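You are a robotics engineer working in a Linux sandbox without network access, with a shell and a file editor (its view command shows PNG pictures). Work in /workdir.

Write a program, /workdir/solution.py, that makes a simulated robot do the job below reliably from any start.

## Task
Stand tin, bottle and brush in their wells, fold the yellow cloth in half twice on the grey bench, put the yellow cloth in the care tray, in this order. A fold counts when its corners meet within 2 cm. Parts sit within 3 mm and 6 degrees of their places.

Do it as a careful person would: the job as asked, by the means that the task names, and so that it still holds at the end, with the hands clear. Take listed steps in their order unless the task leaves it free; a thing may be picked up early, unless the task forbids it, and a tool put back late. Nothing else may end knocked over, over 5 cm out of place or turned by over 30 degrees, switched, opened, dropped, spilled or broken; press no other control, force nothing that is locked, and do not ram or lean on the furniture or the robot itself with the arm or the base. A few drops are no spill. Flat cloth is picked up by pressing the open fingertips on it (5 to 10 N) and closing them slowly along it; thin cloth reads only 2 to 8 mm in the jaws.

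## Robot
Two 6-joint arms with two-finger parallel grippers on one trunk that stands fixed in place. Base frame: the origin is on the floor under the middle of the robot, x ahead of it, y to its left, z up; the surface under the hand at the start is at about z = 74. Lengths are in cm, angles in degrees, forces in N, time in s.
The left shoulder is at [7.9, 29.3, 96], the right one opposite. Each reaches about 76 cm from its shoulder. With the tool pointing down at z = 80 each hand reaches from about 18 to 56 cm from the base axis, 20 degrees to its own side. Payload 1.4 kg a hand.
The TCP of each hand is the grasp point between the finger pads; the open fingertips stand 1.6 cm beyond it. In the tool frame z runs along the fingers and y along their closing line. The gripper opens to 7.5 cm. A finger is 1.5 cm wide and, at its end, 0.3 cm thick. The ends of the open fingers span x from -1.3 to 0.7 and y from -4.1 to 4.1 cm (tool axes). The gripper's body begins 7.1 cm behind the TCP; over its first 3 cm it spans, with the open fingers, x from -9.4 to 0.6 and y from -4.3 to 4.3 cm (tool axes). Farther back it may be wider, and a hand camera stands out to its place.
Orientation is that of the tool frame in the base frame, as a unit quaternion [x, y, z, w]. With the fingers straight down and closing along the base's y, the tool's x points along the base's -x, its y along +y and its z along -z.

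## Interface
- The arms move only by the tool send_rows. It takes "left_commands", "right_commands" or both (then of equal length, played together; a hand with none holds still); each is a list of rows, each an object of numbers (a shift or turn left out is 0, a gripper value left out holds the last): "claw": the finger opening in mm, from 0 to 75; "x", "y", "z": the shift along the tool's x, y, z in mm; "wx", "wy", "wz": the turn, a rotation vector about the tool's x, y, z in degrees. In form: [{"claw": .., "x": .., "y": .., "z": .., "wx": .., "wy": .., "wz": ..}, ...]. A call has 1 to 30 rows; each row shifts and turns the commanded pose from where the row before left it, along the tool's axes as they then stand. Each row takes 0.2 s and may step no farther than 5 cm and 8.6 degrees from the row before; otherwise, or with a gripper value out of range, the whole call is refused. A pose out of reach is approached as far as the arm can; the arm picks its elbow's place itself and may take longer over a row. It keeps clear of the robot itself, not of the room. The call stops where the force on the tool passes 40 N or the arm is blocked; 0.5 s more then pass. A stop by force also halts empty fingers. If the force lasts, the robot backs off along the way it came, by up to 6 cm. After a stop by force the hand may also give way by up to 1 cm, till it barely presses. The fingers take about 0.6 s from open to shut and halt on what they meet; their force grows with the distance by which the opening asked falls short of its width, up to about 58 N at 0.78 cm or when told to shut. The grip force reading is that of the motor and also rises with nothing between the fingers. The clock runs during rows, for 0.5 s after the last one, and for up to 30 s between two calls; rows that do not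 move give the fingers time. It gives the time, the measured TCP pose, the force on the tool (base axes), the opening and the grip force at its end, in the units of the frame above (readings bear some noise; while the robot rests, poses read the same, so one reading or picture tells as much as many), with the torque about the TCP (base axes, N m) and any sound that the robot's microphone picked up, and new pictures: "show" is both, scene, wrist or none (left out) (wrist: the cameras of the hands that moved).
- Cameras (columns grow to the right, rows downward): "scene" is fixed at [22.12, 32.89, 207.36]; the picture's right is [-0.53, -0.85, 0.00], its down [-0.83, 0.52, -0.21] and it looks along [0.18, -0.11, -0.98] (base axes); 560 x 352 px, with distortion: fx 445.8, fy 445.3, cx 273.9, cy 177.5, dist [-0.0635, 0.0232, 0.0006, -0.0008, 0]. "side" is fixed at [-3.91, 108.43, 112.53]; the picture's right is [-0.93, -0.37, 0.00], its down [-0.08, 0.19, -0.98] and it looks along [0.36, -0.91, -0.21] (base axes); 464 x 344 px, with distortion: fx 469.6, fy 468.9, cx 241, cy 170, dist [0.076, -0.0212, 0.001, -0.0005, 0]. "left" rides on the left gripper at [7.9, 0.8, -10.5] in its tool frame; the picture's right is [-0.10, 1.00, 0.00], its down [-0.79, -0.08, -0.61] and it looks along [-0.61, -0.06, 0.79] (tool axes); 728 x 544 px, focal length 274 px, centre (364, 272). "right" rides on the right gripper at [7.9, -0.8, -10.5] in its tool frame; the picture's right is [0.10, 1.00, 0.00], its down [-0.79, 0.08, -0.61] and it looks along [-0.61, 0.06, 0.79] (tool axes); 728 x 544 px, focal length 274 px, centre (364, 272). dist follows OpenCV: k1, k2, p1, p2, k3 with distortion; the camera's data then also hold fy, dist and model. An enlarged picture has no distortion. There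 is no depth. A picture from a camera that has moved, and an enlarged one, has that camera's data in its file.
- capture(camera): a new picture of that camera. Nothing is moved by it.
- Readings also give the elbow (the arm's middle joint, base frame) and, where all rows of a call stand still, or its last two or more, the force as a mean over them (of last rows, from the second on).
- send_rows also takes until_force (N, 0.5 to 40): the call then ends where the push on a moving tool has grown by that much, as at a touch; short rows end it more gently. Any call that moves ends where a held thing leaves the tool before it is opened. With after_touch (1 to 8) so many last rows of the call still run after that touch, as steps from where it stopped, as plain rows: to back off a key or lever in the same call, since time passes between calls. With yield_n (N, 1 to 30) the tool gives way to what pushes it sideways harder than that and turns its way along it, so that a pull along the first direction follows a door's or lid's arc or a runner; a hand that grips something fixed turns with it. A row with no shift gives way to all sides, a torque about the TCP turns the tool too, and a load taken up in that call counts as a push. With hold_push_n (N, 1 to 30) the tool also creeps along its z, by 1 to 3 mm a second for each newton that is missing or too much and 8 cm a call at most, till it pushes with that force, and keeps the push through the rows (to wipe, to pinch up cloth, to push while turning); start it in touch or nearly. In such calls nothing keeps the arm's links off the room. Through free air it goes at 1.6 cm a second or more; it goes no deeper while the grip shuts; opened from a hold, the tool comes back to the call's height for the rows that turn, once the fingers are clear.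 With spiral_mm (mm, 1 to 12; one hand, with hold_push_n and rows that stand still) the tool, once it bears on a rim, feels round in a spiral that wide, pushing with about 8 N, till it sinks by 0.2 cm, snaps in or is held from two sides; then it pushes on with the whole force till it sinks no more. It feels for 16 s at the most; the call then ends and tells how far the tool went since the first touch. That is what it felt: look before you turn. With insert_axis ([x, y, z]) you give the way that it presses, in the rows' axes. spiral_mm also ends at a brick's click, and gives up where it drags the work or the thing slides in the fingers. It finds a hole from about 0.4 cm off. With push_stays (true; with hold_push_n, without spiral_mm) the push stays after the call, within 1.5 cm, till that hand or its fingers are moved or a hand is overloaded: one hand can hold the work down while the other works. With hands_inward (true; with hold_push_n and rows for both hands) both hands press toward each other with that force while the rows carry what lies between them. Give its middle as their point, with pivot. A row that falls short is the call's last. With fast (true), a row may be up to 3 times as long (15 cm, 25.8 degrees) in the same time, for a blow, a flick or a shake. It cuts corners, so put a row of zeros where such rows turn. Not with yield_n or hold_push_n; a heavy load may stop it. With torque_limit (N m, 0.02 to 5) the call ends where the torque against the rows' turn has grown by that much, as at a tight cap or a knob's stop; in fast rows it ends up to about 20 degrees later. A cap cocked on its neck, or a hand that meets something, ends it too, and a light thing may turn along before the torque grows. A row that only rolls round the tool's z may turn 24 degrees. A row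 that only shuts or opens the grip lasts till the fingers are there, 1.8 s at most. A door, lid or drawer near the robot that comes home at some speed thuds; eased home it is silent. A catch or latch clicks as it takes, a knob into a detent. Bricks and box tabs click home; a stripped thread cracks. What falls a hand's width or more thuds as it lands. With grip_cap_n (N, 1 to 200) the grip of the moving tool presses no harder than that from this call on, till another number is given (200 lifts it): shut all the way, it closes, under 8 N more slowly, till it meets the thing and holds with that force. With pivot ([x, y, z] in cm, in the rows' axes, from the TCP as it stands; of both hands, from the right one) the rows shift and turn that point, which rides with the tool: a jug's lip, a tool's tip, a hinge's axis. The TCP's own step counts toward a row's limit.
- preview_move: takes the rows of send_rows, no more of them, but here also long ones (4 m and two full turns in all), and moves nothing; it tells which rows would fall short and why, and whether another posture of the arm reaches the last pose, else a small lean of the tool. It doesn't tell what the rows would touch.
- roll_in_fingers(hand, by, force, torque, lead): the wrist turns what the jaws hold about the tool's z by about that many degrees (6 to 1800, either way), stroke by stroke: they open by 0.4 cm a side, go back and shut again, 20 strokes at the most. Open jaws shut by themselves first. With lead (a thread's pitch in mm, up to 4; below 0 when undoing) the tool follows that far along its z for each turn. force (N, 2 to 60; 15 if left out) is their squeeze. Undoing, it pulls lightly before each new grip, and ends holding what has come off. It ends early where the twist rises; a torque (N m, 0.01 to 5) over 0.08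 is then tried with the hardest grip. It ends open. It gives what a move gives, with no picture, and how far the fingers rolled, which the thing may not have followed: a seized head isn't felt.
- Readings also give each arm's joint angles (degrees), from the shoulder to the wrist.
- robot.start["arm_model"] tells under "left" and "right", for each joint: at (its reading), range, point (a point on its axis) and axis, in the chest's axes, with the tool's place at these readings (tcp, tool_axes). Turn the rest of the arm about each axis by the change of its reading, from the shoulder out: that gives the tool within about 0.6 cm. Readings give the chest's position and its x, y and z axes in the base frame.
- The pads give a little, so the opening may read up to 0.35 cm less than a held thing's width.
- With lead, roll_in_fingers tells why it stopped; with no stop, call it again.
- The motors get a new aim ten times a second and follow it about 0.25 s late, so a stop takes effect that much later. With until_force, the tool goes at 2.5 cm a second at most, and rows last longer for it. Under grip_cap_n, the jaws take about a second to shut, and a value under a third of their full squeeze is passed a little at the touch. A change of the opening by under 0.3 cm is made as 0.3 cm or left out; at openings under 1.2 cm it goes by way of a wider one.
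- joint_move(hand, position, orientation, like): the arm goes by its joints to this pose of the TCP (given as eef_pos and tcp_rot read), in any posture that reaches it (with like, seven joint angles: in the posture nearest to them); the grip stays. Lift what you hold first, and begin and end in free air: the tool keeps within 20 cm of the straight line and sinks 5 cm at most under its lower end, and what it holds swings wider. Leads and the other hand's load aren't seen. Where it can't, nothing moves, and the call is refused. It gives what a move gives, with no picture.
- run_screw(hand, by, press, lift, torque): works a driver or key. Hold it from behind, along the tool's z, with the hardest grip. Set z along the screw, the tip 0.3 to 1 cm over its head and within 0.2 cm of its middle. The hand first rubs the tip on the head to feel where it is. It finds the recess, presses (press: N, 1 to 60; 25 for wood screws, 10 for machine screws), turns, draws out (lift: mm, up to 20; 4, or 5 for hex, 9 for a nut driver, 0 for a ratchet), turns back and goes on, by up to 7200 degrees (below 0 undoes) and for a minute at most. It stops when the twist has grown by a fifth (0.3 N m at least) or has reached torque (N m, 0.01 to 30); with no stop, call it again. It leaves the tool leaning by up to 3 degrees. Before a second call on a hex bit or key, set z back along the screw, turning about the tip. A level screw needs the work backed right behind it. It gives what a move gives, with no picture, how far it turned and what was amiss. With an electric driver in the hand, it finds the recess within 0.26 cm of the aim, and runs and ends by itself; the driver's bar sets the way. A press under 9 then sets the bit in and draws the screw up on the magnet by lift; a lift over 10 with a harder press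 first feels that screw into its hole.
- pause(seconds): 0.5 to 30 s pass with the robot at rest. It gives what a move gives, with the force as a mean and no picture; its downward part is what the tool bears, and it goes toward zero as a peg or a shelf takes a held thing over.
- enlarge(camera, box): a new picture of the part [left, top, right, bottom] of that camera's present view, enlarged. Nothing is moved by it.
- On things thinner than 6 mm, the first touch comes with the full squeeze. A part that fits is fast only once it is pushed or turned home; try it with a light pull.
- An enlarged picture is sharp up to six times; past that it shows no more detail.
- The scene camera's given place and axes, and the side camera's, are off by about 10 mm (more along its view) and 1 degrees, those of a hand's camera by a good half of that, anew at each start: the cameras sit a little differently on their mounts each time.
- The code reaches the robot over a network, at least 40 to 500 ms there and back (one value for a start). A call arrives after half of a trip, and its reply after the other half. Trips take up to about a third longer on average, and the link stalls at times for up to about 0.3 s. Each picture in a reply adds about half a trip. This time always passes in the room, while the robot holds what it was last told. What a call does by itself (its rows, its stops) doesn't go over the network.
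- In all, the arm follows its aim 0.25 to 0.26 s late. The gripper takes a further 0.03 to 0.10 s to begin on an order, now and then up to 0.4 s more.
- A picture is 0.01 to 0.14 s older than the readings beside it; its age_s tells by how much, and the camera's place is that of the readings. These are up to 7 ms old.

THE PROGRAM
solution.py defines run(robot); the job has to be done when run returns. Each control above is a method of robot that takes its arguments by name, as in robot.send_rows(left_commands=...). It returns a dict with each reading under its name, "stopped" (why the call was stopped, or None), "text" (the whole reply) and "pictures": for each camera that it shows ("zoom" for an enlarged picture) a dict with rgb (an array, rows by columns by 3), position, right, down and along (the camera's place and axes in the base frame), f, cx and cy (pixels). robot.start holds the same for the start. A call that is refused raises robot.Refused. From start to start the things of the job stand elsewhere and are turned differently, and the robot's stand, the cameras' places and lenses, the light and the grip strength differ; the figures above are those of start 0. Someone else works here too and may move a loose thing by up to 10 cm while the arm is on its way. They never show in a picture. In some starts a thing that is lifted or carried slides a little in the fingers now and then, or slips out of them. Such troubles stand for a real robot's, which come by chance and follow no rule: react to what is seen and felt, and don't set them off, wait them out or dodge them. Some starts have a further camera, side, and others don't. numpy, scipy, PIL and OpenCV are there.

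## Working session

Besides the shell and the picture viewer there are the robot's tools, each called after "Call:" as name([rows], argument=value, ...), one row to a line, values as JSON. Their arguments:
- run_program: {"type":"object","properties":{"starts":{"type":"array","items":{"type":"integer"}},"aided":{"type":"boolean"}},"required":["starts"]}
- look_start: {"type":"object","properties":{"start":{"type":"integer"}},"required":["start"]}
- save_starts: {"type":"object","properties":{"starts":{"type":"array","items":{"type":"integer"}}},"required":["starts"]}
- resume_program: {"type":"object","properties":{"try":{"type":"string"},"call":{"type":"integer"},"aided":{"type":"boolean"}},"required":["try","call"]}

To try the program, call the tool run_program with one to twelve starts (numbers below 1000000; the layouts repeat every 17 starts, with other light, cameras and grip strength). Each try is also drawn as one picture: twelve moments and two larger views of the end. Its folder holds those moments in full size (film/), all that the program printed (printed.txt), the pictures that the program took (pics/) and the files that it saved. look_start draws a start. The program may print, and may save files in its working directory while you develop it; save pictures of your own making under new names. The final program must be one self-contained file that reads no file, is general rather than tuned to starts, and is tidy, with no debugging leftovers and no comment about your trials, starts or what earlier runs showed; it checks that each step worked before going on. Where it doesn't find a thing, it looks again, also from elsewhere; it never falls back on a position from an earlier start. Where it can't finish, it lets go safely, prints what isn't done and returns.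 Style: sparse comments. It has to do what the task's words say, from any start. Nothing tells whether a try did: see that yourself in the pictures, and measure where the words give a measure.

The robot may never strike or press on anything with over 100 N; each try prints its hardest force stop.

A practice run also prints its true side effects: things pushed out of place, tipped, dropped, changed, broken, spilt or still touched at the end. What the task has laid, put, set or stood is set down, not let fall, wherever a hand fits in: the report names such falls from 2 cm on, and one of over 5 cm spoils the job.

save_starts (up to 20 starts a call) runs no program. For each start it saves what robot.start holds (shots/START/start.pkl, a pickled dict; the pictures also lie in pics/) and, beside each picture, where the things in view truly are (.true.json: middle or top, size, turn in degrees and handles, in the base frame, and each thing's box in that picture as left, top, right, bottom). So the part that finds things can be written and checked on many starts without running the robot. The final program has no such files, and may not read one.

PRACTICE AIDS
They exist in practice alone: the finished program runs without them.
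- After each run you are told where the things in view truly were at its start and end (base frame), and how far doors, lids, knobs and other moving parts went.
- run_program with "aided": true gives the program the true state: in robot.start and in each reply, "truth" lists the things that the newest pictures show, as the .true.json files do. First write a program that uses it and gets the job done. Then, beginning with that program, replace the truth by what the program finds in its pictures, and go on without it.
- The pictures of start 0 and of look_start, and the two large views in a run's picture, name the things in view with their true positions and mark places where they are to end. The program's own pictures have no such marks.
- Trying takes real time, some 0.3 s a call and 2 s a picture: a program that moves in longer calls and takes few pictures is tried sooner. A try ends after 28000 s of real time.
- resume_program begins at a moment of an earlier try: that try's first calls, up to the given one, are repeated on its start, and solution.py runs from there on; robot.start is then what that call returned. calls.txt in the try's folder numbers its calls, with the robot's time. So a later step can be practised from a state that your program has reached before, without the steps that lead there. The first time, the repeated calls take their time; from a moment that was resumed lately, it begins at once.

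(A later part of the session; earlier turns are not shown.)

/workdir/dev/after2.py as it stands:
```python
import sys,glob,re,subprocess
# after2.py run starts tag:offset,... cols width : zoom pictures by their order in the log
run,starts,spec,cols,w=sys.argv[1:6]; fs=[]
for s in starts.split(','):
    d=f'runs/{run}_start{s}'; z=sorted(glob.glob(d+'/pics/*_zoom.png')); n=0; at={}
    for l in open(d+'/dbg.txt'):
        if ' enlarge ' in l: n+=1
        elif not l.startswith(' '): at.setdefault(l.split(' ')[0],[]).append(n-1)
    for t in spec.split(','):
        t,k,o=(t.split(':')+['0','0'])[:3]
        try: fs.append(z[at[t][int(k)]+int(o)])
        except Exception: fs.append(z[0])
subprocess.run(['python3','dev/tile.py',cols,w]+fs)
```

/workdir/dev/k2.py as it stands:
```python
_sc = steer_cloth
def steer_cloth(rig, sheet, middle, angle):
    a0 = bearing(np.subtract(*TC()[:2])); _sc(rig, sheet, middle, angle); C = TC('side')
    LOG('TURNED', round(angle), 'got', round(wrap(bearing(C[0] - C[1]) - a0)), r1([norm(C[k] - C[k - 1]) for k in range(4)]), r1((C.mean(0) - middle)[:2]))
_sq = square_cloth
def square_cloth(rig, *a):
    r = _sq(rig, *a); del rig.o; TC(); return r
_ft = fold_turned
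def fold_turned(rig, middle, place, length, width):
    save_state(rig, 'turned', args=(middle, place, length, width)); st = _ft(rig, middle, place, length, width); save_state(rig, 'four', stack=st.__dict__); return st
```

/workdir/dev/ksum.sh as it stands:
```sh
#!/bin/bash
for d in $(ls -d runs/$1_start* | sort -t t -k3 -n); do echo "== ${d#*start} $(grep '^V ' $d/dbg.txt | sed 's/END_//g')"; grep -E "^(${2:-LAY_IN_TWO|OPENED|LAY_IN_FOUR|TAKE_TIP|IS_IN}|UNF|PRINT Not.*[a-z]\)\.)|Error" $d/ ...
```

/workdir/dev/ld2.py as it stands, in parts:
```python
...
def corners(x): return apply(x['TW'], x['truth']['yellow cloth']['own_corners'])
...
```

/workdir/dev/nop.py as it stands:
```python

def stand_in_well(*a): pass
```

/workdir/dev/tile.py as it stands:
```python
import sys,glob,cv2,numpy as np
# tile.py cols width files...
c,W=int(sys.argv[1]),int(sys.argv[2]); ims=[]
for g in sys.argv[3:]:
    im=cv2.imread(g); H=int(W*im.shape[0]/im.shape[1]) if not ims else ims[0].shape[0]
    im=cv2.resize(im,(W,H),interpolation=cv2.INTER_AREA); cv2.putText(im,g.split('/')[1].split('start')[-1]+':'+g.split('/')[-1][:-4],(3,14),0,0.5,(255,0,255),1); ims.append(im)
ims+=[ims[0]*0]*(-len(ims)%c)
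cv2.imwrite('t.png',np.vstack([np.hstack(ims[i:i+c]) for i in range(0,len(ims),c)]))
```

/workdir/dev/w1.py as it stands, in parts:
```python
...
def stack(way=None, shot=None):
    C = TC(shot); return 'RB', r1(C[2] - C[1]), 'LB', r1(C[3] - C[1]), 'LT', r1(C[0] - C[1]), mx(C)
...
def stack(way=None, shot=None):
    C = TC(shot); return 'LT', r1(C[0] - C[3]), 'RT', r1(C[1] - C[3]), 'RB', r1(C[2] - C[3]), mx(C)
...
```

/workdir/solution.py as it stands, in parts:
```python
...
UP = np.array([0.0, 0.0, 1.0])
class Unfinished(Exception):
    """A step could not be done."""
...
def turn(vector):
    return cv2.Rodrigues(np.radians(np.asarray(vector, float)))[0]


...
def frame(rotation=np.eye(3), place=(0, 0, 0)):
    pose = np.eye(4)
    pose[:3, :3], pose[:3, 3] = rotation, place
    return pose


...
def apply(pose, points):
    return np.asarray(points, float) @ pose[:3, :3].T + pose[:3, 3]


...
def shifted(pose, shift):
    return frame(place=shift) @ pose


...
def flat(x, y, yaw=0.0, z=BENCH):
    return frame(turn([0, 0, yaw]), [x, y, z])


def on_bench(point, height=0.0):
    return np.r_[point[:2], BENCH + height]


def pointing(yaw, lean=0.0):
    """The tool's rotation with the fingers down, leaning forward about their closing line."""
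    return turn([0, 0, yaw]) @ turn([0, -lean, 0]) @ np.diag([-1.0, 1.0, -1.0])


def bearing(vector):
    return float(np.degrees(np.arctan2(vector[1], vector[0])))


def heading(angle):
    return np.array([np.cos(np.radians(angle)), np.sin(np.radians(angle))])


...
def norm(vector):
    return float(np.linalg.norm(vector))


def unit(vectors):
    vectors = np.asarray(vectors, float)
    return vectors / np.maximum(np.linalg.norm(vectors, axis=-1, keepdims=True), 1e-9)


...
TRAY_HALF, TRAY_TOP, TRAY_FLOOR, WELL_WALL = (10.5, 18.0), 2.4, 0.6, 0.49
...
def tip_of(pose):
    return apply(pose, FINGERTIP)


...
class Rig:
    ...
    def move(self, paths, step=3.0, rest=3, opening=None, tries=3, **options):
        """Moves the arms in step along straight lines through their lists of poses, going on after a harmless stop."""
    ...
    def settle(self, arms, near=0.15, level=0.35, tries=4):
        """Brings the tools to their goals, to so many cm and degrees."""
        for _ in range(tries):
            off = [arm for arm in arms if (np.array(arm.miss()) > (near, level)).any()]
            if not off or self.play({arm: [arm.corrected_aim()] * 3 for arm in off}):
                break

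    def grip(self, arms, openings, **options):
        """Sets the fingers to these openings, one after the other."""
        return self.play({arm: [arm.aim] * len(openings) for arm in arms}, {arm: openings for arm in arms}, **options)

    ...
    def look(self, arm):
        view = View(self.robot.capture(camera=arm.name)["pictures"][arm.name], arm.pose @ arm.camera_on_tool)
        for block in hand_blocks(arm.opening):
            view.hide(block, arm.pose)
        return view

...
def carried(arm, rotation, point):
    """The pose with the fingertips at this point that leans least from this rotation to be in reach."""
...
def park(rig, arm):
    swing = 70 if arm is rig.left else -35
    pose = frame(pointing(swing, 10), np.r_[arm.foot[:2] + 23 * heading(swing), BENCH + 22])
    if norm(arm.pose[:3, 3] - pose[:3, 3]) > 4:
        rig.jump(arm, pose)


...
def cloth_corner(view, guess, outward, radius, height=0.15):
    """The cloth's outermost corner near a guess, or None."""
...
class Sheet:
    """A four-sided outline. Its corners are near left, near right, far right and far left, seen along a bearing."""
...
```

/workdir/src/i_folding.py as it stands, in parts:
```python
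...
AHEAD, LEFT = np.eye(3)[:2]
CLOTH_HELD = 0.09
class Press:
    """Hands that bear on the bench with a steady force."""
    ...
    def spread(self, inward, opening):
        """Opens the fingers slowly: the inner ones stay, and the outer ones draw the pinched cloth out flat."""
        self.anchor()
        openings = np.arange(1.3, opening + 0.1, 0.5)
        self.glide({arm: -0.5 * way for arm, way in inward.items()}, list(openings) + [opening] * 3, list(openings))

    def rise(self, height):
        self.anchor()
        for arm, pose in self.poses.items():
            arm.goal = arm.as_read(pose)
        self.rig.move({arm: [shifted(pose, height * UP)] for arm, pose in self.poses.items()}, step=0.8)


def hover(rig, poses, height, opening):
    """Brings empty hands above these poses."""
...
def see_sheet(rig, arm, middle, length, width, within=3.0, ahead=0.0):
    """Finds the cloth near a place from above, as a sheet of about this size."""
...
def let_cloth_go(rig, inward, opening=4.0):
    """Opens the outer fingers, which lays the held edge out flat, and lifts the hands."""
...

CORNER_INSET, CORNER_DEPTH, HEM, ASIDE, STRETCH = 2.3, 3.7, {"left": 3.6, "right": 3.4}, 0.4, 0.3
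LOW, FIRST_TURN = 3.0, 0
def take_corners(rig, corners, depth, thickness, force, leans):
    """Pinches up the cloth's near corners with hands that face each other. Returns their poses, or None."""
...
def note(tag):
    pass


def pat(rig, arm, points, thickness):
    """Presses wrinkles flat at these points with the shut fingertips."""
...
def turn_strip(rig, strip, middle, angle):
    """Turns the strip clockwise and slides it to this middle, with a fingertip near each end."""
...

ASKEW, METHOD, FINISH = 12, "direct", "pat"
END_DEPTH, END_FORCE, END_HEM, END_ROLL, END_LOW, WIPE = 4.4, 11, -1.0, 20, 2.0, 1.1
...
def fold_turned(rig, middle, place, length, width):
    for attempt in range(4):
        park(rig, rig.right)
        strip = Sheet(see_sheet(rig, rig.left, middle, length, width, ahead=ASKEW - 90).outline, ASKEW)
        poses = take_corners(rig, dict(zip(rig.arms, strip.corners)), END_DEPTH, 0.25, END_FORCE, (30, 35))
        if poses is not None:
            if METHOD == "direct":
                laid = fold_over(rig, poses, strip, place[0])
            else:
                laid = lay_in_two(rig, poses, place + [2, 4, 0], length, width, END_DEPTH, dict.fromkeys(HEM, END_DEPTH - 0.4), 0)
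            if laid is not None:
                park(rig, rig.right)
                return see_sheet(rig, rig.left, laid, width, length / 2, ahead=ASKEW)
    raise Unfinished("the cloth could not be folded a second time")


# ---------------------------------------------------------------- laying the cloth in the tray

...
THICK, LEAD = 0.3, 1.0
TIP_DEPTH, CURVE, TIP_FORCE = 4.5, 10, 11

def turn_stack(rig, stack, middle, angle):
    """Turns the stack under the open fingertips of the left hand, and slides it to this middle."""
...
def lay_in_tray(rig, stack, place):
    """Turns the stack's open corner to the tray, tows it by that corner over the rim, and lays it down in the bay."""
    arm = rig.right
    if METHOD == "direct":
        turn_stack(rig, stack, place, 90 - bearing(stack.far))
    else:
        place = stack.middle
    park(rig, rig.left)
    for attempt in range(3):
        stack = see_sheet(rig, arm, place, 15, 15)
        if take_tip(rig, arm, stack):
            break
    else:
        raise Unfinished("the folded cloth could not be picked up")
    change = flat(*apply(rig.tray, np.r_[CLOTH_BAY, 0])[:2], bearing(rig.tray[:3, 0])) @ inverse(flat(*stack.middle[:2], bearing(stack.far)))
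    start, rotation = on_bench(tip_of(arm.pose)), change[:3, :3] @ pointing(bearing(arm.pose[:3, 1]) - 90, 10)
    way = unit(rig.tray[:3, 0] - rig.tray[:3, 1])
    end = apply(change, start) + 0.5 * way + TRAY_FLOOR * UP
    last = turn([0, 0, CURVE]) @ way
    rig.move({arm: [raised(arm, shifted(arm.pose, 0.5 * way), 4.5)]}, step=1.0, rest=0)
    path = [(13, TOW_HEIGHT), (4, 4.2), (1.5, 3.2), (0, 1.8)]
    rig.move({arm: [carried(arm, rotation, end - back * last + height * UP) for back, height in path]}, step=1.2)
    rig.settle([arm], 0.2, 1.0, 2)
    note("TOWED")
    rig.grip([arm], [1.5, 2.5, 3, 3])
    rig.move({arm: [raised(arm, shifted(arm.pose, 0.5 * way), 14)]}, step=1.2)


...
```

View /workdir/t.png

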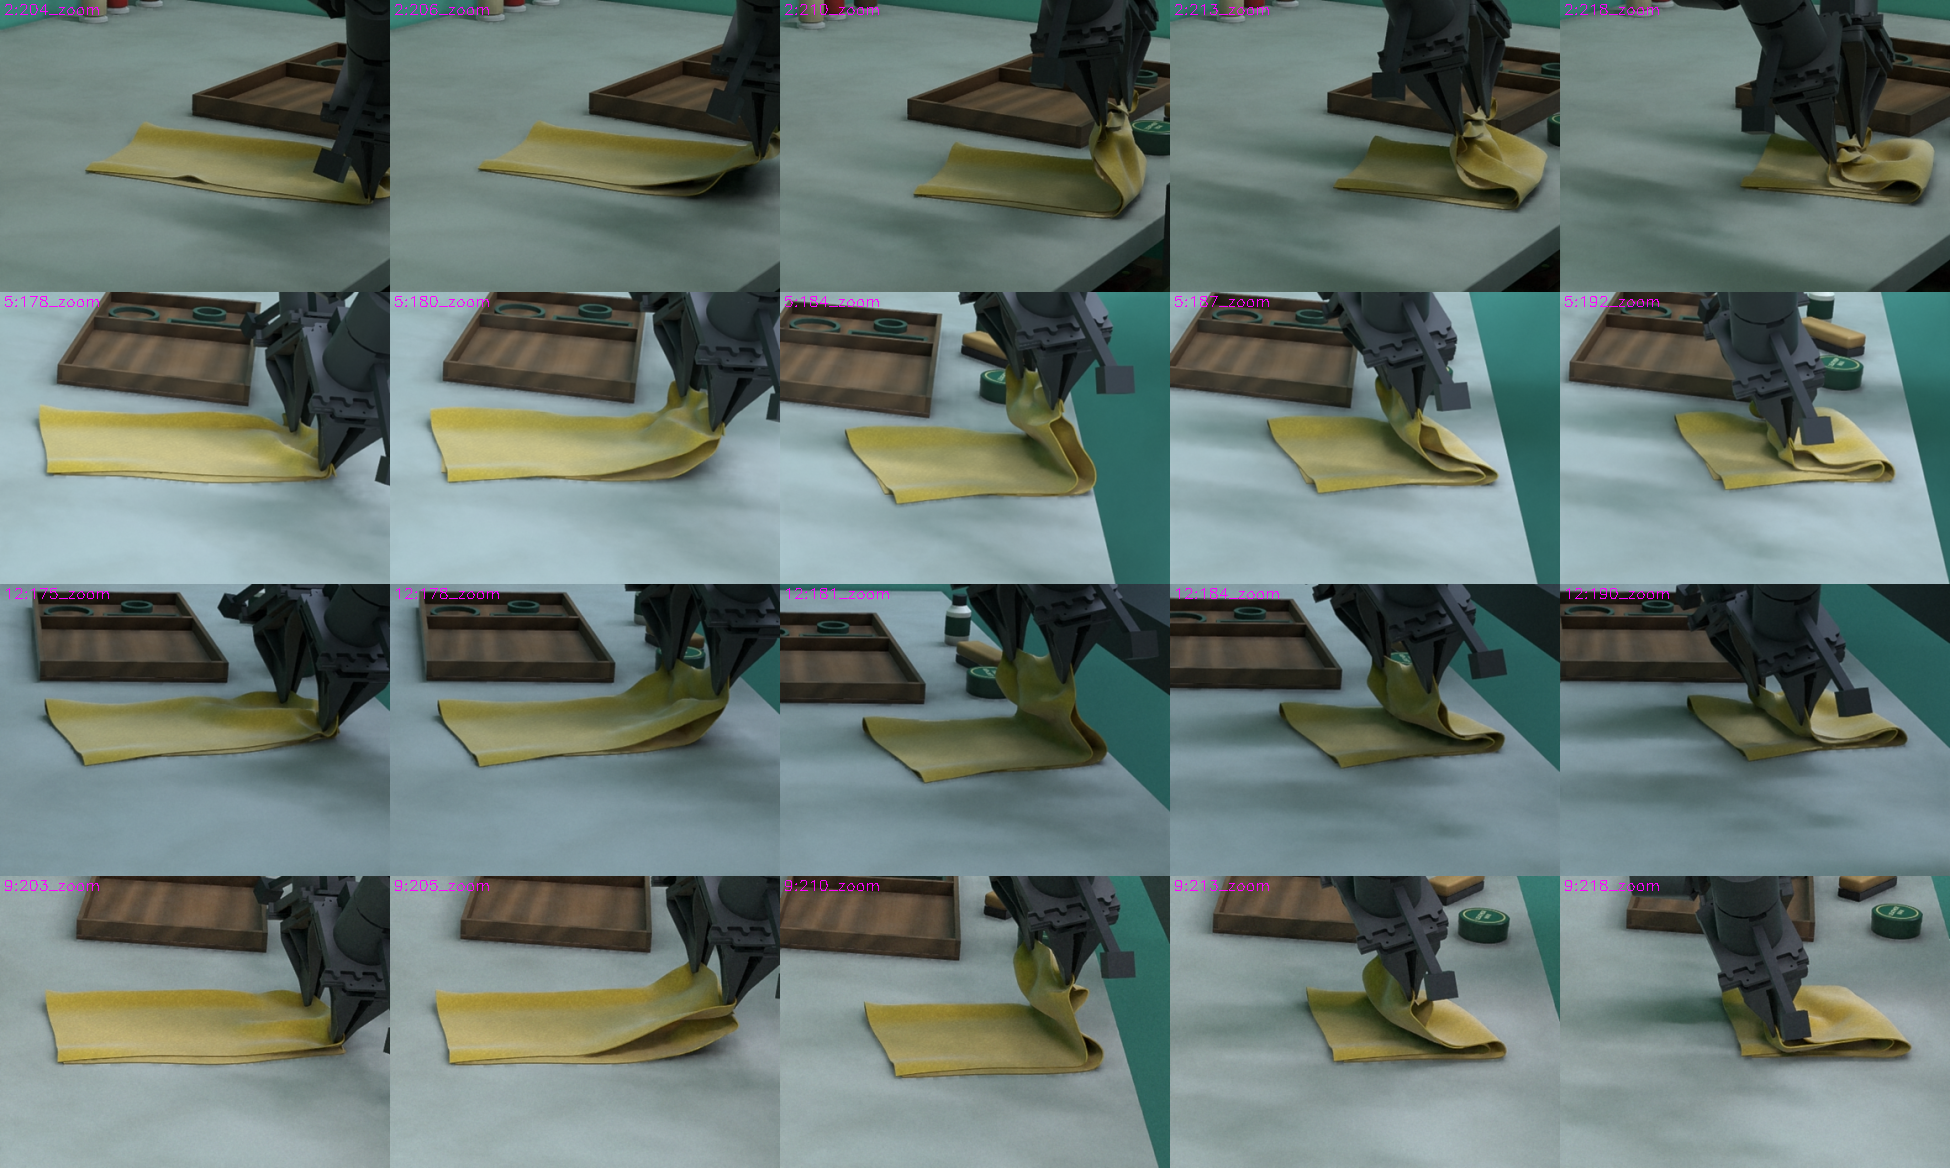

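```bash
cd /workdir && for s in 0 1 2 3 4 5 6 7 9 12 14 16; do echo "$s: $(awk '/^PAT/{print; exit} /^(TAKE_CORNERS|LAY_IN_TWO|CLOTH_CORNER|STRIP)/{print}' runs/068_start$s/dbg.txt | sed -E 's/[][(),{}:]//g; s/CLOTH_CORNER/|/; s/TAKE_CORNERS True/TAKE/; s/LAY_IN_TWO True/TWO/' | tail -n +3 | tr '\n' ' ' | cut -c1-330)"; done; python3 dev/after2.py 068 1,12,4,7 TAKE_CORNERS:0:0,LAY_IN_TWO:0:0 4 480
```

```text
0: TAKE 0.24 0.26 0.0 2.5 4.0 -0.2 -2.6 3.5 | 3 0.1 -0.2 0.1 | 2 -0.1 0.6 0.1 | 3 0.1 -0.0 0.1 | 2 -0.2 0.7 0.1 TWO 1.0 0.1 0.3 0.6 0.7 0.4 STRIP far 14.2 14.3 14.5 near -0.8 -1.4 -0.6 Bdrag 0.0 0.0 PAT 0.1 0.0 0.3 -0.1 0.8 0.2 
1: TAKE 0.29 0.26 -0.8 2.0 3.7 -0.4 -2.3 3.6 | 3 0.6 -0.1 0.1 | 2 -0.0 0.1 0.1 | 3 0.8 0.1 0.1 | 2 0.1 0.1 0.1 TWO -0.8 -0.4 0.0 0.2 0.4 0.2 STRIP far 14.6 14.5 15.1 near -0.2 -0.7 0.1 Bdrag 0.0 0.0 PAT -1.1 -0.3 0.0 0.0 0.5 0.2 
2: TAKE 0.28 0.25 -0.5 2.7 3.9 -0.5 -2.4 3.5 | 3 0.4 -0.2 0.1 | 2 0.0 0.4 0.1 | 3 0.4 -0.0 0.1 | 2 -0.1 0.5 0.1 TWO -0.0 0.1 0.2 0.3 0.8 0.3 STRIP far 14.1 13.9 14.3 near -0.6 -1.2 -0.4 Bdrag -0.0 0.0 PAT -0.2 0.1 0.1 -0.6 1.0 0.0 
3: TAKE 0.28 0.28 -0.3 2.0 3.7 -0.4 -2.5 3.7 | 3 0.3 -0.0 0.1 | 2 0.2 0.6 0.1 | 3 0.4 0.1 0.1 | 2 0.0 0.5 0.1 TWO -0.2 0.0 0.1 0.7 0.6 0.5 STRIP far 14.2 14.1 14.6 near -0.5 -1.1 -0.3 Bdrag 0.0 0.0 PAT -0.4 0.0 0.1 -0.3 0.8 0.0 
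4: TAKE 0.23 0.28 -0.1 2.3 4.0 -0.5 -2.2 3.7 | 3 0.2 -0.2 0.1 | 2 0.0 0.4 0.1 | 3 0.4 0.0 0.1 | 2 0.1 0.4 0.1 TWO 0.3 -0.1 0.2 0.4 0.5 0.2 STRIP far 14.3 14.4 14.9 near -0.6 -1.1 -0.2 Bdrag 0.0 0.0 PAT -0.2 -0.1 0.1 -0.2 0.7 0.1 
5: TAKE 0.22 0.25 0.0 2.2 3.7 -1.0 -2.2 3.6 | 3 -0.0 -0.3 0.1 | 2 0.3 0.5 0.1 | 3 0.1 0.1 0.1 | 2 0.5 0.4 0.1 TWO 0.1 0.3 0.1 0.3 0.9 0.2 STRIP far 14.0 nan 14.6 near -0.7 -1.2 -0.4 Bdrag 0.0 0.0 PAT -0.3 0.3 0.1 -0.2 1.0 0.1 
6: TAKE 0.2 0.2 -0.4 2.4 4.0 -0.8 -2.3 3.5 | 3 0.1 0.1 0.1 | 2 -0.0 0.4 0.1 | 3 0.0 0.1 0.1 | 2 -0.0 0.4 0.1 TWO 0.1 -0.1 0.2 0.7 0.8 0.6 STRIP far 14.2 nan 14.7 near -0.7 -1.2 -0.3 Bdrag 0.0 0.0 PAT -0.1 -0.1 0.2 -0.3 0.8 0.1 
7: TAKE 0.23 0.22 -0.3 2.0 3.9 -0.8 -2.3 3.4 | 3 0.2 -0.1 0.2 | 2 0.1 0.4 0.1 | 3 0.2 0.2 0.2 | 2 0.0 0.5 0.1 TWO 0.3 0.2 0.1 0.2 0.4 0.2 STRIP far 14.6 nan 15.1 near -0.2 0.9 0.1 Bdrag 0.0 0.0 PAT 0.1 0.2 0.1 -0.1 0.4 0.1 
9: TAKE 0.23 0.21 0.3 2.3 4.1 -0.6 -2.3 3.7 | 3 -0.1 -0.1 0.1 | 2 0.0 0.3 0.1 | 3 -0.1 0.2 0.1 | 2 0.0 0.3 0.1 TWO 0.3 0.3 0.1 -0.0 1.1 0.4 STRIP far 13.8 13.7 14.0 near -0.9 -1.5 -0.6 Bdrag -0.1 0.0 PAT -0.0 0.3 0.1 -0.8 1.2 0.0 
12: TAKE 0.26 0.22 -0.1 2.2 4.0 -0.1 -1.8 4.1 | 3 0.4 0.0 0.1 | 2 0.1 0.3 0.1 | 3 0.4 0.0 0.1 | 2 0.1 0.3 0.1 TWO -1.0 0.1 0.0 0.4 0.8 0.7 STRIP far 14.1 13.8 14.2 near -0.6 -1.0 -0.3 Bdrag 0.1 0.0 PAT -1.1 0.1 0.0 -0.4 0.9 0.2 
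14: TAKE 0.28 0.28 -0.2 2.3 4.1 -0.8 -2.2 3.5 | 3 0.3 -0.1 0.1 | 2 0.2 0.3 0.1 | 3 0.3 -0.1 0.1 | 2 0.1 0.3 0.1 TWO 0.3 0.3 0.1 -0.5 1.6 0.0 STRIP far 14.3 14.2 14.4 near -0.6 -1.1 -0.3 Bdrag 0.0 0.0 PAT -0.2 0.4 0.1 -0.7 1.6 0.0 
16: TAKE 0.27 0.22 0.2 2.2 3.9 -0.7 -2.0 3.7 | 3 -0.1 -0.2 0.1 | 2 0.2 0.3 0.1 | 3 -0.1 -0.1 0.1 | 2 0.1 0.2 0.1 TWO -0.2 -0.1 0.1 -0.0 0.6 0.2 STRIP far 14.0 14.0 14.7 near -0.7 -1.2 -0.3 Bdrag -0.1 0.0 PAT -0.4 -0.1 0.1 -0.4 0.6 0.1 
```

View /workdir/t.png

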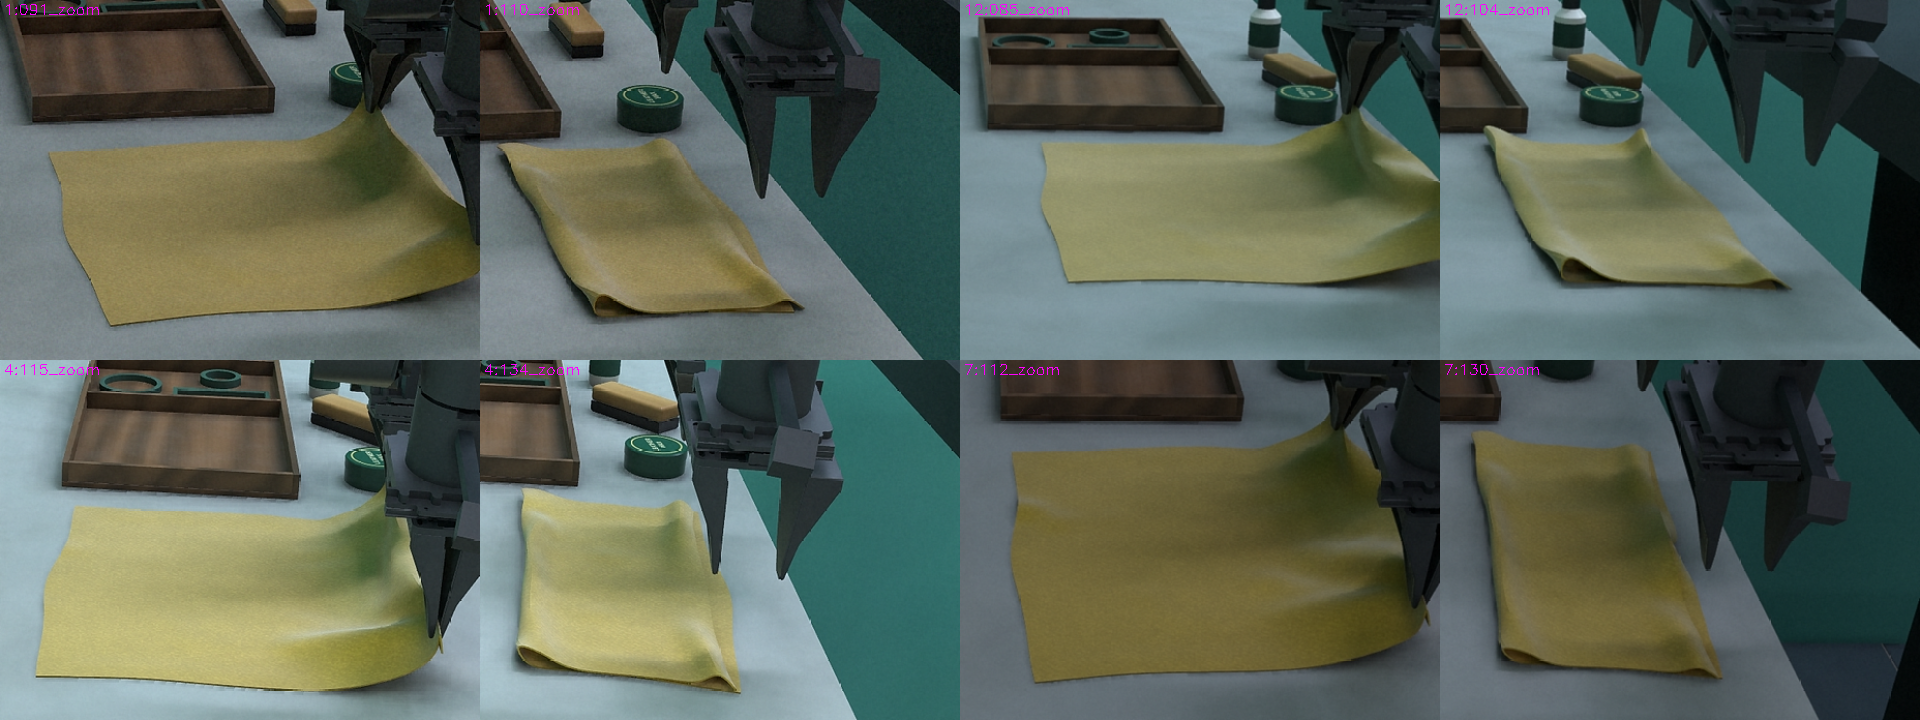

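```bash
cd /workdir && python3 - <<'E'
p='src/i_folding.py'; s=open(p).read()
a=s.index('ASKEW, METHOD, FINISH'); b=s.index('# ---------------------------------------------------------------- laying the cloth in the tray')
s=s[:a]+'''ASKEW, END_DEPTH, END_HEM, STROKES, IRON = 12, 4.2, 2.3, (1.5,), 4


def fold_over(rig, poses, strip, nearest):
    """Draws the strip back by its held end, and lays that end on the other. Returns the open corner, or None."""
    way, across, grasp = strip.far, -strip.right, tip_of(poses[rig.left])
    span = norm((grasp - tip_of(poses[rig.right]))[:2])
    corner = strip.corners[3] - (max(grasp[0] - nearest, 0) / way[0] + 1.0) * way

    def follow(path, **options):
        rig.move({arm: [carried(arm, turn(roll * across) @ poses[arm][:3, :3],
                                corner - (CORNER_INSET + (arm is rig.right) * span) * across - short * way + height * UP)
                        for short, height, roll in path] for arm in rig.arms}, **options)

    start, seen = strip.width - END_DEPTH - 1.2, None
    follow([(start, 6, 0), (17, 7.5, 6)], step=1.2, rest=0)
    for stop in ((12, 7.5, 14), (END_HEM + 3.5, 5.5, 20)):
        follow([stop], step=1.0)
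        note("STOP")
        found = cloth_corner(rig.look(rig.left), corner, unit(across + way), 9 if seen is None else 3)
        if found is not None:
            corner = seen = found
    if seen is None or min(arm.opening for arm in rig.arms) < CLOTH_HELD:
        follow([(17, 7.5, 6), (start, 6, 0), (start + 1, 1.8, 0)], step=1.2)
        let_cloth_go(rig, dict.fromkeys(rig.arms, way))
        return None
    follow([(END_HEM + 1.2, 3.0, 20), (END_HEM, 2.0, 20)], step=1.0)
    rig.settle(rig.arms, 0.15, 1.0, 2)
    note("LAID")
    rig.grip(rig.arms, [1.3, 1.8, 1.8])
    follow([(END_HEM - 1.3, 2.0, 0)], step=1.0, opening=3.5, rest=4)
    # The inner fingers tip the standing hem over as they leave.
    follow([(0, 1.1, 0), (-2, 1.1, 0), (-2.5, 6, 0)], step=0.7)
    note("WIPED")
    return corner


def smooth_hem(rig, point, way):
    """Pins the stack at this point, and opens the fingers so that the outer one strokes the hem flat."""
    arm = rig.left
    pose = carried(arm, pointing(bearing(way) - 90, 15), on_bench(point, 0.4))
    hover(rig, {arm: pose}, 4, 0)
    press = Press(rig, {arm: pose}, IRON)
    press.spread({arm: -way}, 5.5)
    press.rise(5)
    note("SMOOTHED")


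def fold_again(rig, strip, place):
    """Turns the strip to point ahead from this place, and folds it in half. Returns the stack."""
    length, width = strip.length, strip.width
    pat(rig, rig.left, [corner + 2.3 * strip.far + 2 * side * strip.right for corner, side in zip(strip.corners[1::-1], (-1, 1))], 0.25)
    middle = place + 16.5 * np.r_[heading(ASKEW), 0]
    turn_strip(rig, strip, middle, ASKEW - 90 - bearing(strip.far))
    return fold_turned(rig, middle, place, length, width)


def fold_turned(rig, middle, place, length, width):
    for attempt in range(4):
        park(rig, rig.right)
        strip = Sheet(see_sheet(rig, rig.left, middle, length, width, ahead=ASKEW - 90).outline, ASKEW)
        poses = take_corners(rig, dict(zip(rig.arms, strip.corners)), END_DEPTH, 0.25, 11, (30, 35))
        corner = None if poses is None else fold_over(rig, poses, strip, max(place[0] - 10.5, 21))
        if corner is not None:
            rig.move({rig.right: [shifted(rig.right.pose, 4 * UP - 10 * LEFT - 5 * AHEAD)]}, rest=0)
            for inset in STROKES:
                smooth_hem(rig, corner + inset * strip.right - 4.0 * strip.far, strip.far)
            park(rig, rig.right)
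            return see_sheet(rig, rig.left, corner + 7.5 * (strip.right - strip.far), width, length / 2, ahead=ASKEW)
        middle = strip.middle
    raise Unfinished("the cloth could not be folded a second time")


'''+s[b:]
s=s.replace('''    if METHOD == "direct":
        turn_stack(rig, stack, place, 90 - bearing(stack.far))
    else:
        place = stack.middle
''','''    turn_stack(rig, stack, place, 90 - bearing(stack.far))
''')
s=s.replace('{"left": 3.6, "right": 3.4}','{"left": 3.85, "right": 3.6}')
s=s.replace('TIP_DEPTH, CURVE, TIP_FORCE = 4.5, 10, 11','TIP_DEPTH, CURVE, TIP_FORCE = 4.5, 15, 11')
s=s.replace('end = apply(change, start) + 0.5 * way + TRAY_FLOOR * UP','end = apply(change, start) + apply(frame(rig.tray[:3, :3]), [-0.4, -1.3, TRAY_FLOOR])')
open(p,'w').write(s)
E
cat > dev/k3.py <<'E'
def VARY(k):
    i = [0, 1, 2, 3, 4, 5, 6, 7, 9, 12, 14, 16].index(k)
    return dict(STROKES=((1.5,), (6.0, 1.5), (3.3,))[i % 3], IRON=(4, 9)[i // 3 % 2], TIP_DEPTH=(4.5, 3.8)[i // 6])
E
sed -i "s/^wrapf('fold_over'.*$//" dev/w1.py
dev/build.sh dev/dbg.py dev/w1.py dev/nop.py dev/k2.py dev/k3.py && python3 -m py_compile solution.py; grep -n "^TRAY_\|^CLOTH_BAY" src/*.py; python3 dev/after2.py 068 0,2 TRAYTOP 2 400
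```

```text
src/c_tray.py:3:TRAY_HALF, TRAY_TOP, TRAY_FLOOR, WELL_WALL = (10.5, 18.0), 2.4, 0.6, 0.49
```

View /workdir/t.png

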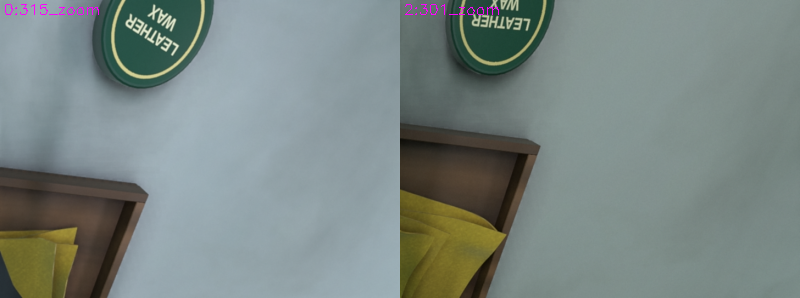

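Call:
run_program(starts=[17,18,19,20,21,22,23,24,26,29,31,33], aided=true)

```text
start 17: the program ran to its end; ended at 387 s after 277 calls; force stops 0; side effects: none; picture: runs/069_start17/film.png
truly, at the start (base frame, cm): green wax tin middle [28.4, 0.7, 75.2], turned -108.0 degrees; wooden polishing brush middle [29.3, -17.4, 75.4], turned 47.0 degrees; leather cream bottle middle [30.2, -25.4, 77.4], turned -87.0 degrees; yellow cloth middle [41.6, 27.6, 74.1], its own corners [[28.5, 45.5, 74.1], [23.9, 15.6, 74.1], [53.9, 10.4, 74.1], [58.4, 40.3, 74.1]], 100% lying open; grey bench top [63.8, 0.3, 74.0], turned -90.0 degrees; care tray top [47.5, -7.0, 74.6], turned -90.0 degrees; wooden care tray middle [47.5, -14.2, 75.2], turned -90.0 degrees
truly, at the end (base frame, cm): green wax tin middle [28.4, 0.7, 75.2], turned -108.0 degrees; wooden polishing brush middle [29.3, -17.4, 75.4], turned 47.0 degrees; leather cream bottle middle [30.2, -25.4, 77.4], turned -87.0 degrees; yellow cloth middle [46.8, -8.4, 75.2], its own corners [[39.6, -1.7, 74.8], [39.6, -1.6, 75.3], [40.4, -3.0, 77.0], [38.9, -1.8, 74.7]], 27% lying open; grey bench top [63.8, 0.3, 74.0], turned -90.0 degrees; care tray top [47.5, -7.0, 74.6], turned -90.0 degrees; wooden care tray middle [47.5, -14.2, 75.2], turned -90.0 degrees

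start 18: the program ran to its end; ended at 393 s after 274 calls; force stops 0; side effects: none; picture: runs/069_start18/film.png
truly, at the start (base frame, cm): green wax tin middle [38.7, -9.0, 75.2], turned -86.0 degrees; wooden polishing brush middle [40.3, -30.0, 75.4], turned 2.0 degrees; leather cream bottle middle [38.3, -39.3, 77.4], turned -66.0 degrees; yellow cloth middle [53.2, 15.3, 74.1], its own corners [[37.3, 30.7, 74.1], [37.8, 0.5, 74.1], [68.2, 0.4, 74.1], [67.6, 30.7, 74.1]], 100% lying open; grey bench top [73.7, -9.7, 74.0], turned -90.0 degrees; care tray top [57.5, -17.0, 74.6], turned -90.0 degrees; wooden care tray middle [57.5, -24.2, 75.2], turned -90.0 degrees
truly, at the end (base frame, cm): green wax tin middle [38.7, -9.0, 75.2], turned -86.0 degrees; wooden polishing brush middle [40.3, -30.0, 75.4], turned 2.0 degrees; leather cream bottle middle [38.3, -39.3, 77.4], turned -66.0 degrees; yellow cloth middle [56.8, -17.2, 75.1], its own corners [[49.2, -9.8, 74.8], [49.6, -9.9, 76.5], [49.5, -12.2, 76.6], [49.4, -10.2, 74.7]], 26% lying open; grey bench top [73.7, -9.7, 74.0], turned -90.0 degrees; care tray top [57.5, -17.0, 74.6], turned -90.0 degrees; glue brush middle [14.2, 70.6, 76.3], turned -170.0 degrees; white charger middle [27.7, 81.8, 86.6], turned -90.0 degrees; crusted glue pot middle [-8.1, 79.6, 81.3], turned 180.0 degrees; wooden care tray middle [57.5, -24.2, 75.2], turned -90.0 degrees; glue-caked board middle [-8.3, 79.6, 77.0], turned -179.0 degrees

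start 19: the program ran to its end; ended at 409 s after 270 calls; force stops 0; side effects: none; picture: runs/069_start19/film.png
truly, at the start (base frame, cm): green wax tin middle [35.9, -5.9, 75.2], turned -87.0 degrees; wooden polishing brush middle [34.9, -18.1, 75.4], turned 150.0 degrees; leather cream bottle middle [33.8, -34.1, 77.4], turned -108.0 degrees; yellow cloth middle [53.1, 21.5, 74.1], its own corners [[38.0, 37.8, 74.1], [36.9, 7.5, 74.1], [67.3, 5.8, 74.1], [68.4, 36.1, 74.1]], 100% lying open; grey bench top [68.7, -4.7, 74.0], turned -90.0 degrees; care tray top [52.5, -12.0, 74.6], turned -90.0 degrees; wooden care tray middle [52.5, -19.2, 75.2], turned -90.0 degrees
truly, at the end (base frame, cm): green wax tin middle [35.9, -5.9, 75.2], turned -87.0 degrees; wooden polishing brush middle [34.9, -18.1, 75.4], turned 150.0 degrees; leather cream bottle middle [33.8, -34.1, 77.4], turned -108.0 degrees; yellow cloth middle [52.6, -11.6, 75.1], its own corners [[47.3, -3.0, 74.9], [47.2, -3.3, 75.0], [46.6, -4.8, 76.8], [46.9, -2.9, 74.7]], 26% lying open; grey bench top [68.7, -4.7, 74.0], turned -90.0 degrees; care tray top [52.5, -12.0, 74.6], turned -90.0 degrees; wooden care tray middle [52.5, -19.2, 75.2], turned -90.0 degrees

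start 20: the program ran to its end; ended at 373 s after 259 calls; force stops 0; side effects: none; picture: runs/069_start20/film.png
truly, at the start (base frame, cm): green wax tin middle [37.1, -15.5, 75.2], turned -101.0 degrees; wooden polishing brush middle [39.1, -28.6, 75.4], turned -126.0 degrees; leather cream bottle middle [42.6, -36.1, 77.4], turned -73.0 degrees; yellow cloth middle [54.0, 18.8, 74.1], its own corners [[37.0, 33.1, 74.1], [39.7, 2.9, 74.1], [70.0, 5.0, 74.1], [67.3, 35.2, 74.1]], 100% lying open; grey bench top [73.7, -9.7, 74.0], turned -90.0 degrees; care tray top [57.5, -17.0, 74.6], turned -90.0 degrees
truly, at the end (base frame, cm): green wax tin middle [37.1, -15.5, 75.2], turned -101.0 degrees; wooden polishing brush middle [39.1, -28.6, 75.4], turned -126.0 degrees; leather cream bottle middle [42.6, -36.1, 77.4], turned -73.0 degrees; yellow cloth middle [45.0, 6.3, 74.5], its own corners [[38.4, 14.3, 74.2], [37.3, 13.0, 76.0], [37.4, 11.8, 76.0], [39.1, 14.0, 74.1]], 27% lying open; grey bench top [73.7, -9.7, 74.0], turned -90.0 degrees; care tray top [57.5, -17.0, 74.6], turned -90.0 degrees; white charger middle [27.7, 81.8, 86.6], turned -90.0 degrees; wooden care tray middle [57.5, -24.2, 75.2], turned -90.0 degrees

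start 21: the program ran to its end; ended at 403 s after 298 calls; force stops 0; side effects: none; picture: runs/069_start21/film.png
truly, at the start (base frame, cm): green wax tin middle [39.8, -11.7, 75.2], turned -80.0 degrees; wooden polishing brush middle [40.3, -25.4, 75.4], turned -136.0 degrees; leather cream bottle middle [42.4, -36.7, 77.4], turned -73.0 degrees; yellow cloth middle [53.2, 19.4, 74.1], its own corners [[37.5, 35.1, 74.1], [37.6, 4.8, 74.1], [67.9, 4.3, 74.1], [67.9, 34.5, 74.1]], 100% lying open; grey bench top [73.7, -9.7, 74.0], turned -90.0 degrees; care tray top [57.5, -17.0, 74.6], turned -90.0 degrees
truly, at the end (base frame, cm): green wax tin middle [39.8, -11.7, 75.2], turned -80.0 degrees; wooden polishing brush middle [40.3, -25.4, 75.4], turned -136.0 degrees; leather cream bottle middle [42.4, -36.7, 77.4], turned -73.0 degrees; yellow cloth middle [58.0, -16.4, 75.1], its own corners [[52.1, -7.4, 74.8], [53.3, -7.4, 76.5], [52.7, -9.7, 76.9], [52.7, -7.8, 74.7]], 27% lying open; grey bench top [73.7, -9.7, 74.0], turned -90.0 degrees; care tray top [57.5, -17.0, 74.6], turned -90.0 degrees; glue brush middle [14.2, 70.6, 76.3], turned -170.0 degrees; wooden care tray middle [57.5, -24.2, 75.2], turned -90.0 degrees

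start 22: the program ran to its end; ended at 371 s after 277 calls; force stops 0; side effects: none; picture: runs/069_start22/film.png
truly, at the start (base frame, cm): green wax tin middle [39.3, -16.3, 75.2], turned -105.0 degrees; wooden polishing brush middle [40.0, -29.9, 75.4], turned 47.0 degrees; leather cream bottle middle [40.9, -39.4, 77.4], turned -84.0 degrees; yellow cloth middle [54.2, 11.4, 74.1], its own corners [[38.5, 27.0, 74.1], [38.6, -3.2, 74.1], [69.0, -3.7, 74.1], [68.9, 26.6, 74.1]], 100% lying open; grey bench top [73.7, -9.7, 74.0], turned -90.0 degrees; care tray top [57.5, -17.0, 74.6], turned -90.0 degrees
truly, at the end (base frame, cm): green wax tin middle [39.3, -16.3, 75.2], turned -105.0 degrees; wooden polishing brush middle [40.0, -29.9, 75.4], turned 47.0 degrees; leather cream bottle middle [40.9, -39.4, 77.4], turned -84.0 degrees; yellow cloth middle [56.5, -18.1, 75.0], its own corners [[48.4, -11.3, 74.8], [48.1, -11.9, 75.5], [48.4, -14.0, 76.5], [48.9, -11.4, 74.7]], 27% lying open; grey bench top [73.7, -9.7, 74.0], turned -90.0 degrees; care tray top [57.5, -17.0, 74.6], turned -90.0 degrees; glue brush middle [14.2, 70.6, 76.3], turned -170.0 degrees; white charger middle [27.7, 81.8, 86.6], turned -90.0 degrees; crusted glue pot middle [-8.1, 79.6, 81.3], turned 180.0 degrees; glue-caked board middle [-8.3, 79.6, 77.0], turned -179.0 degrees; wooden care tray middle [57.5, -24.2, 75.2], turned -90.0 degrees

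start 23: the program ran to its end; ended at 369 s after 268 calls; force stops 0; side effects: none; picture: runs/069_start23/film.png
truly, at the start (base frame, cm): green wax tin middle [35.3, -5.2, 75.2], turned -113.0 degrees; wooden polishing brush middle [34.1, -18.5, 75.4], turned -114.0 degrees; leather cream bottle middle [36.0, -28.0, 77.4], turned -86.0 degrees; yellow cloth middle [53.0, 25.0, 74.1], its own corners [[33.6, 35.8, 74.1], [42.0, 6.7, 74.1], [71.3, 14.5, 74.1], [63.0, 43.6, 74.1]], 100% lying open; grey bench top [68.8, 0.3, 74.0], turned -90.0 degrees; care tray top [52.5, -7.0, 74.6], turned -90.0 degrees; wooden care tray middle [52.5, -14.2, 75.2], turned -90.0 degrees
truly, at the end (base frame, cm): green wax tin middle [35.3, -5.2, 75.2], turned -113.0 degrees; wooden polishing brush middle [34.1, -18.5, 75.4], turned -114.0 degrees; leather cream bottle middle [36.0, -28.0, 77.4], turned -86.0 degrees; yellow cloth middle [51.8, -8.4, 75.2], its own corners [[43.3, -2.9, 74.9], [43.6, -3.4, 76.3], [43.0, -4.3, 76.5], [43.3, -2.4, 74.7]], 26% lying open; grey bench top [68.8, 0.3, 74.0], turned -90.0 degrees; care tray top [52.5, -7.0, 74.6], turned -90.0 degrees; glue brush middle [9.2, 80.6, 76.3], turned -170.0 degrees; white charger middle [22.7, 91.8, 86.6], turned -90.0 degrees; wooden care tray middle [52.5, -14.2, 75.2], turned -90.0 degrees

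start 24: the program ran to its end; ended at 486 s after 286 calls; force stops 0; side effects: none; picture: runs/069_start24/film.png
truly, at the start (base frame, cm): green wax tin middle [39.6, -16.5, 75.2], turned -90.0 degrees; wooden polishing brush middle [39.1, -28.1, 75.4], turned 129.0 degrees; leather cream bottle middle [39.2, -36.9, 77.4], turned -101.0 degrees; yellow cloth middle [55.9, 14.1, 74.1], its own corners [[36.8, 25.4, 74.1], [44.4, -3.9, 74.1], [74.0, 3.2, 74.1], [66.4, 32.5, 74.1]], 100% lying open; grey bench top [73.7, -9.7, 74.0], turned -90.0 degrees; care tray top [57.5, -17.0, 74.6], turned -90.0 degrees; wooden care tray middle [57.5, -24.2, 75.2], turned -90.0 degrees
truly, at the end (base frame, cm): green wax tin middle [39.6, -16.5, 75.2], turned -90.0 degrees; wooden polishing brush middle [39.1, -28.1, 75.4], turned 129.0 degrees; leather cream bottle middle [39.2, -36.9, 77.4], turned -101.0 degrees; yellow cloth middle [56.5, -17.7, 75.1], its own corners [[49.3, -10.8, 74.9], [49.1, -11.1, 75.6], [48.3, -12.3, 76.4], [48.3, -11.1, 74.7]], 27% lying open; grey bench top [73.7, -9.7, 74.0], turned -90.0 degrees; care tray top [57.5, -17.0, 74.6], turned -90.0 degrees; glue brush middle [14.2, 70.6, 76.3], turned -170.0 degrees; wooden care tray middle [57.5, -24.2, 75.2], turned -90.0 degrees

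start 26: the program ran to its end; ended at 388 s after 276 calls; force stops 0; side effects: none; picture: runs/069_start26/film.png
truly, at the start (base frame, cm): green wax tin middle [27.8, -16.7, 75.2], turned -108.0 degrees; wooden polishing brush middle [30.3, -30.4, 75.4], turned 147.0 degrees; leather cream bottle middle [28.3, -40.7, 77.4], turned -88.0 degrees; yellow cloth middle [46.8, 11.5, 74.1], its own corners [[34.3, 29.8, 74.1], [28.7, 0.1, 74.1], [58.5, -6.1, 74.1], [64.0, 23.6, 74.1]], 100% lying open; grey bench top [63.7, -14.7, 74.0], turned -90.0 degrees; care tray top [47.5, -22.0, 74.6], turned -90.0 degrees; wooden care tray middle [47.5, -29.2, 75.2], turned -90.0 degrees
truly, at the end (base frame, cm): green wax tin middle [27.8, -16.7, 75.2], turned -108.0 degrees; wooden polishing brush middle [30.3, -30.4, 75.4], turned 147.0 degrees; leather cream bottle middle [28.3, -40.7, 77.4], turned -88.0 degrees; yellow cloth middle [46.7, -22.4, 75.0], its own corners [[39.6, -14.6, 74.9], [39.9, -14.3, 75.6], [40.5, -16.6, 76.5], [39.8, -15.2, 74.7]], 27% lying open; grey bench top [63.7, -14.7, 74.0], turned -90.0 degrees; care tray top [47.5, -22.0, 74.6], turned -90.0 degrees; glue brush middle [4.2, 65.6, 76.3], turned -170.0 degrees; wooden care tray middle [47.5, -29.2, 75.2], turned -90.0 degrees; thread spool middle [15.4, 93.3, 79.6], turned 180.0 degrees

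start 29: the program ran to its end; ended at 361 s after 274 calls; force stops 0; side effects: none; picture: runs/069_start29/film.png
truly, at the start (base frame, cm): green wax tin middle [28.6, -11.1, 75.2], turned -91.0 degrees; wooden polishing brush middle [27.0, -20.4, 75.4], turned -164.0 degrees; leather cream bottle middle [27.4, -34.0, 77.4], turned -68.0 degrees; yellow cloth middle [40.5, 13.2, 74.1], its own corners [[24.7, 28.8, 74.1], [25.0, -1.5, 74.1], [55.3, -1.8, 74.1], [55.1, 28.5, 74.1]], 100% lying open; grey bench top [63.7, -9.7, 74.0], turned -90.0 degrees; care tray top [47.5, -17.0, 74.6], turned -90.0 degrees; wooden care tray middle [47.5, -24.2, 75.2], turned -90.0 degrees
truly, at the end (base frame, cm): green wax tin middle [28.6, -11.1, 75.2], turned -91.0 degrees; wooden polishing brush middle [27.0, -20.4, 75.4], turned -164.0 degrees; leather cream bottle middle [27.4, -34.0, 77.4], turned -68.0 degrees; yellow cloth middle [47.4, -17.8, 75.2], its own corners [[40.2, -10.1, 74.9], [40.5, -10.8, 76.3], [40.0, -12.4, 76.3], [40.3, -10.2, 74.7]], 25% lying open; grey bench top [63.7, -9.7, 74.0], turned -90.0 degrees; care tray top [47.5, -17.0, 74.6], turned -90.0 degrees; wooden care tray middle [47.5, -24.2, 75.2], turned -90.0 degrees

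start 31: the program ran to its end; ended at 382 s after 266 calls; force stops 0; side effects: none; picture: runs/069_start31/film.png
truly, at the start (base frame, cm): green wax tin middle [34.4, -5.9, 75.2], turned -117.0 degrees; wooden polishing brush middle [36.1, -17.8, 75.4], turned -19.0 degrees; leather cream bottle middle [37.7, -32.2, 77.4], turned -96.0 degrees; yellow cloth middle [48.2, 19.6, 74.1], its own corners [[31.8, 34.5, 74.1], [33.3, 4.3, 74.1], [63.7, 5.2, 74.1], [62.1, 35.5, 74.1]], 100% lying open; grey bench top [68.7, -4.7, 74.0], turned -90.0 degrees; care tray top [52.5, -12.0, 74.6], turned -90.0 degrees
truly, at the end (base frame, cm): green wax tin middle [34.4, -5.9, 75.2], turned -117.0 degrees; wooden polishing brush middle [36.1, -17.8, 75.4], turned -19.0 degrees; leather cream bottle middle [37.7, -32.2, 77.4], turned -96.0 degrees; yellow cloth middle [52.2, -12.2, 75.1], its own corners [[44.4, -4.8, 74.8], [45.1, -5.3, 76.4], [44.6, -7.0, 76.6], [45.0, -5.1, 74.7]], 26% lying open; grey bench top [68.7, -4.7, 74.0], turned -90.0 degrees; care tray top [52.5, -12.0, 74.6], turned -90.0 degrees; white charger middle [22.7, 86.8, 86.6], turned -90.0 degrees; wooden care tray middle [52.5, -19.2, 75.2], turned -90.0 degrees

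start 33: the program ran to its end; ended at 463 s after 279 calls; force stops 0; side effects: none; picture: runs/069_start33/film.png
truly, at the start (base frame, cm): green wax tin middle [40.1, -14.1, 75.2], turned -82.0 degrees; wooden polishing brush middle [39.8, -29.2, 75.4], turned -110.0 degrees; leather cream bottle middle [41.8, -39.3, 77.4], turned -67.0 degrees; yellow cloth middle [57.4, 11.6, 74.1], its own corners [[41.8, 27.4, 74.1], [41.7, -2.9, 74.1], [72.0, -3.6, 74.1], [72.2, 26.6, 74.1]], 100% lying open; grey bench top [73.7, -14.7, 74.0], turned -90.0 degrees; care tray top [57.5, -22.0, 74.6], turned -90.0 degrees
truly, at the end (base frame, cm): green wax tin middle [40.1, -14.1, 75.2], turned -82.0 degrees; wooden polishing brush middle [39.8, -29.2, 75.4], turned -110.0 degrees; leather cream bottle middle [41.8, -39.3, 77.4], turned -67.0 degrees; yellow cloth middle [57.1, -23.5, 75.1], its own corners [[49.1, -16.6, 74.9], [49.3, -17.2, 75.3], [49.2, -18.1, 76.3], [49.2, -17.3, 74.7]], 26% lying open; grey bench top [73.7, -14.7, 74.0], turned -90.0 degrees; care tray top [57.5, -22.0, 74.6], turned -90.0 degrees; wooden care tray middle [57.5, -29.2, 75.2], turned -90.0 degrees
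```

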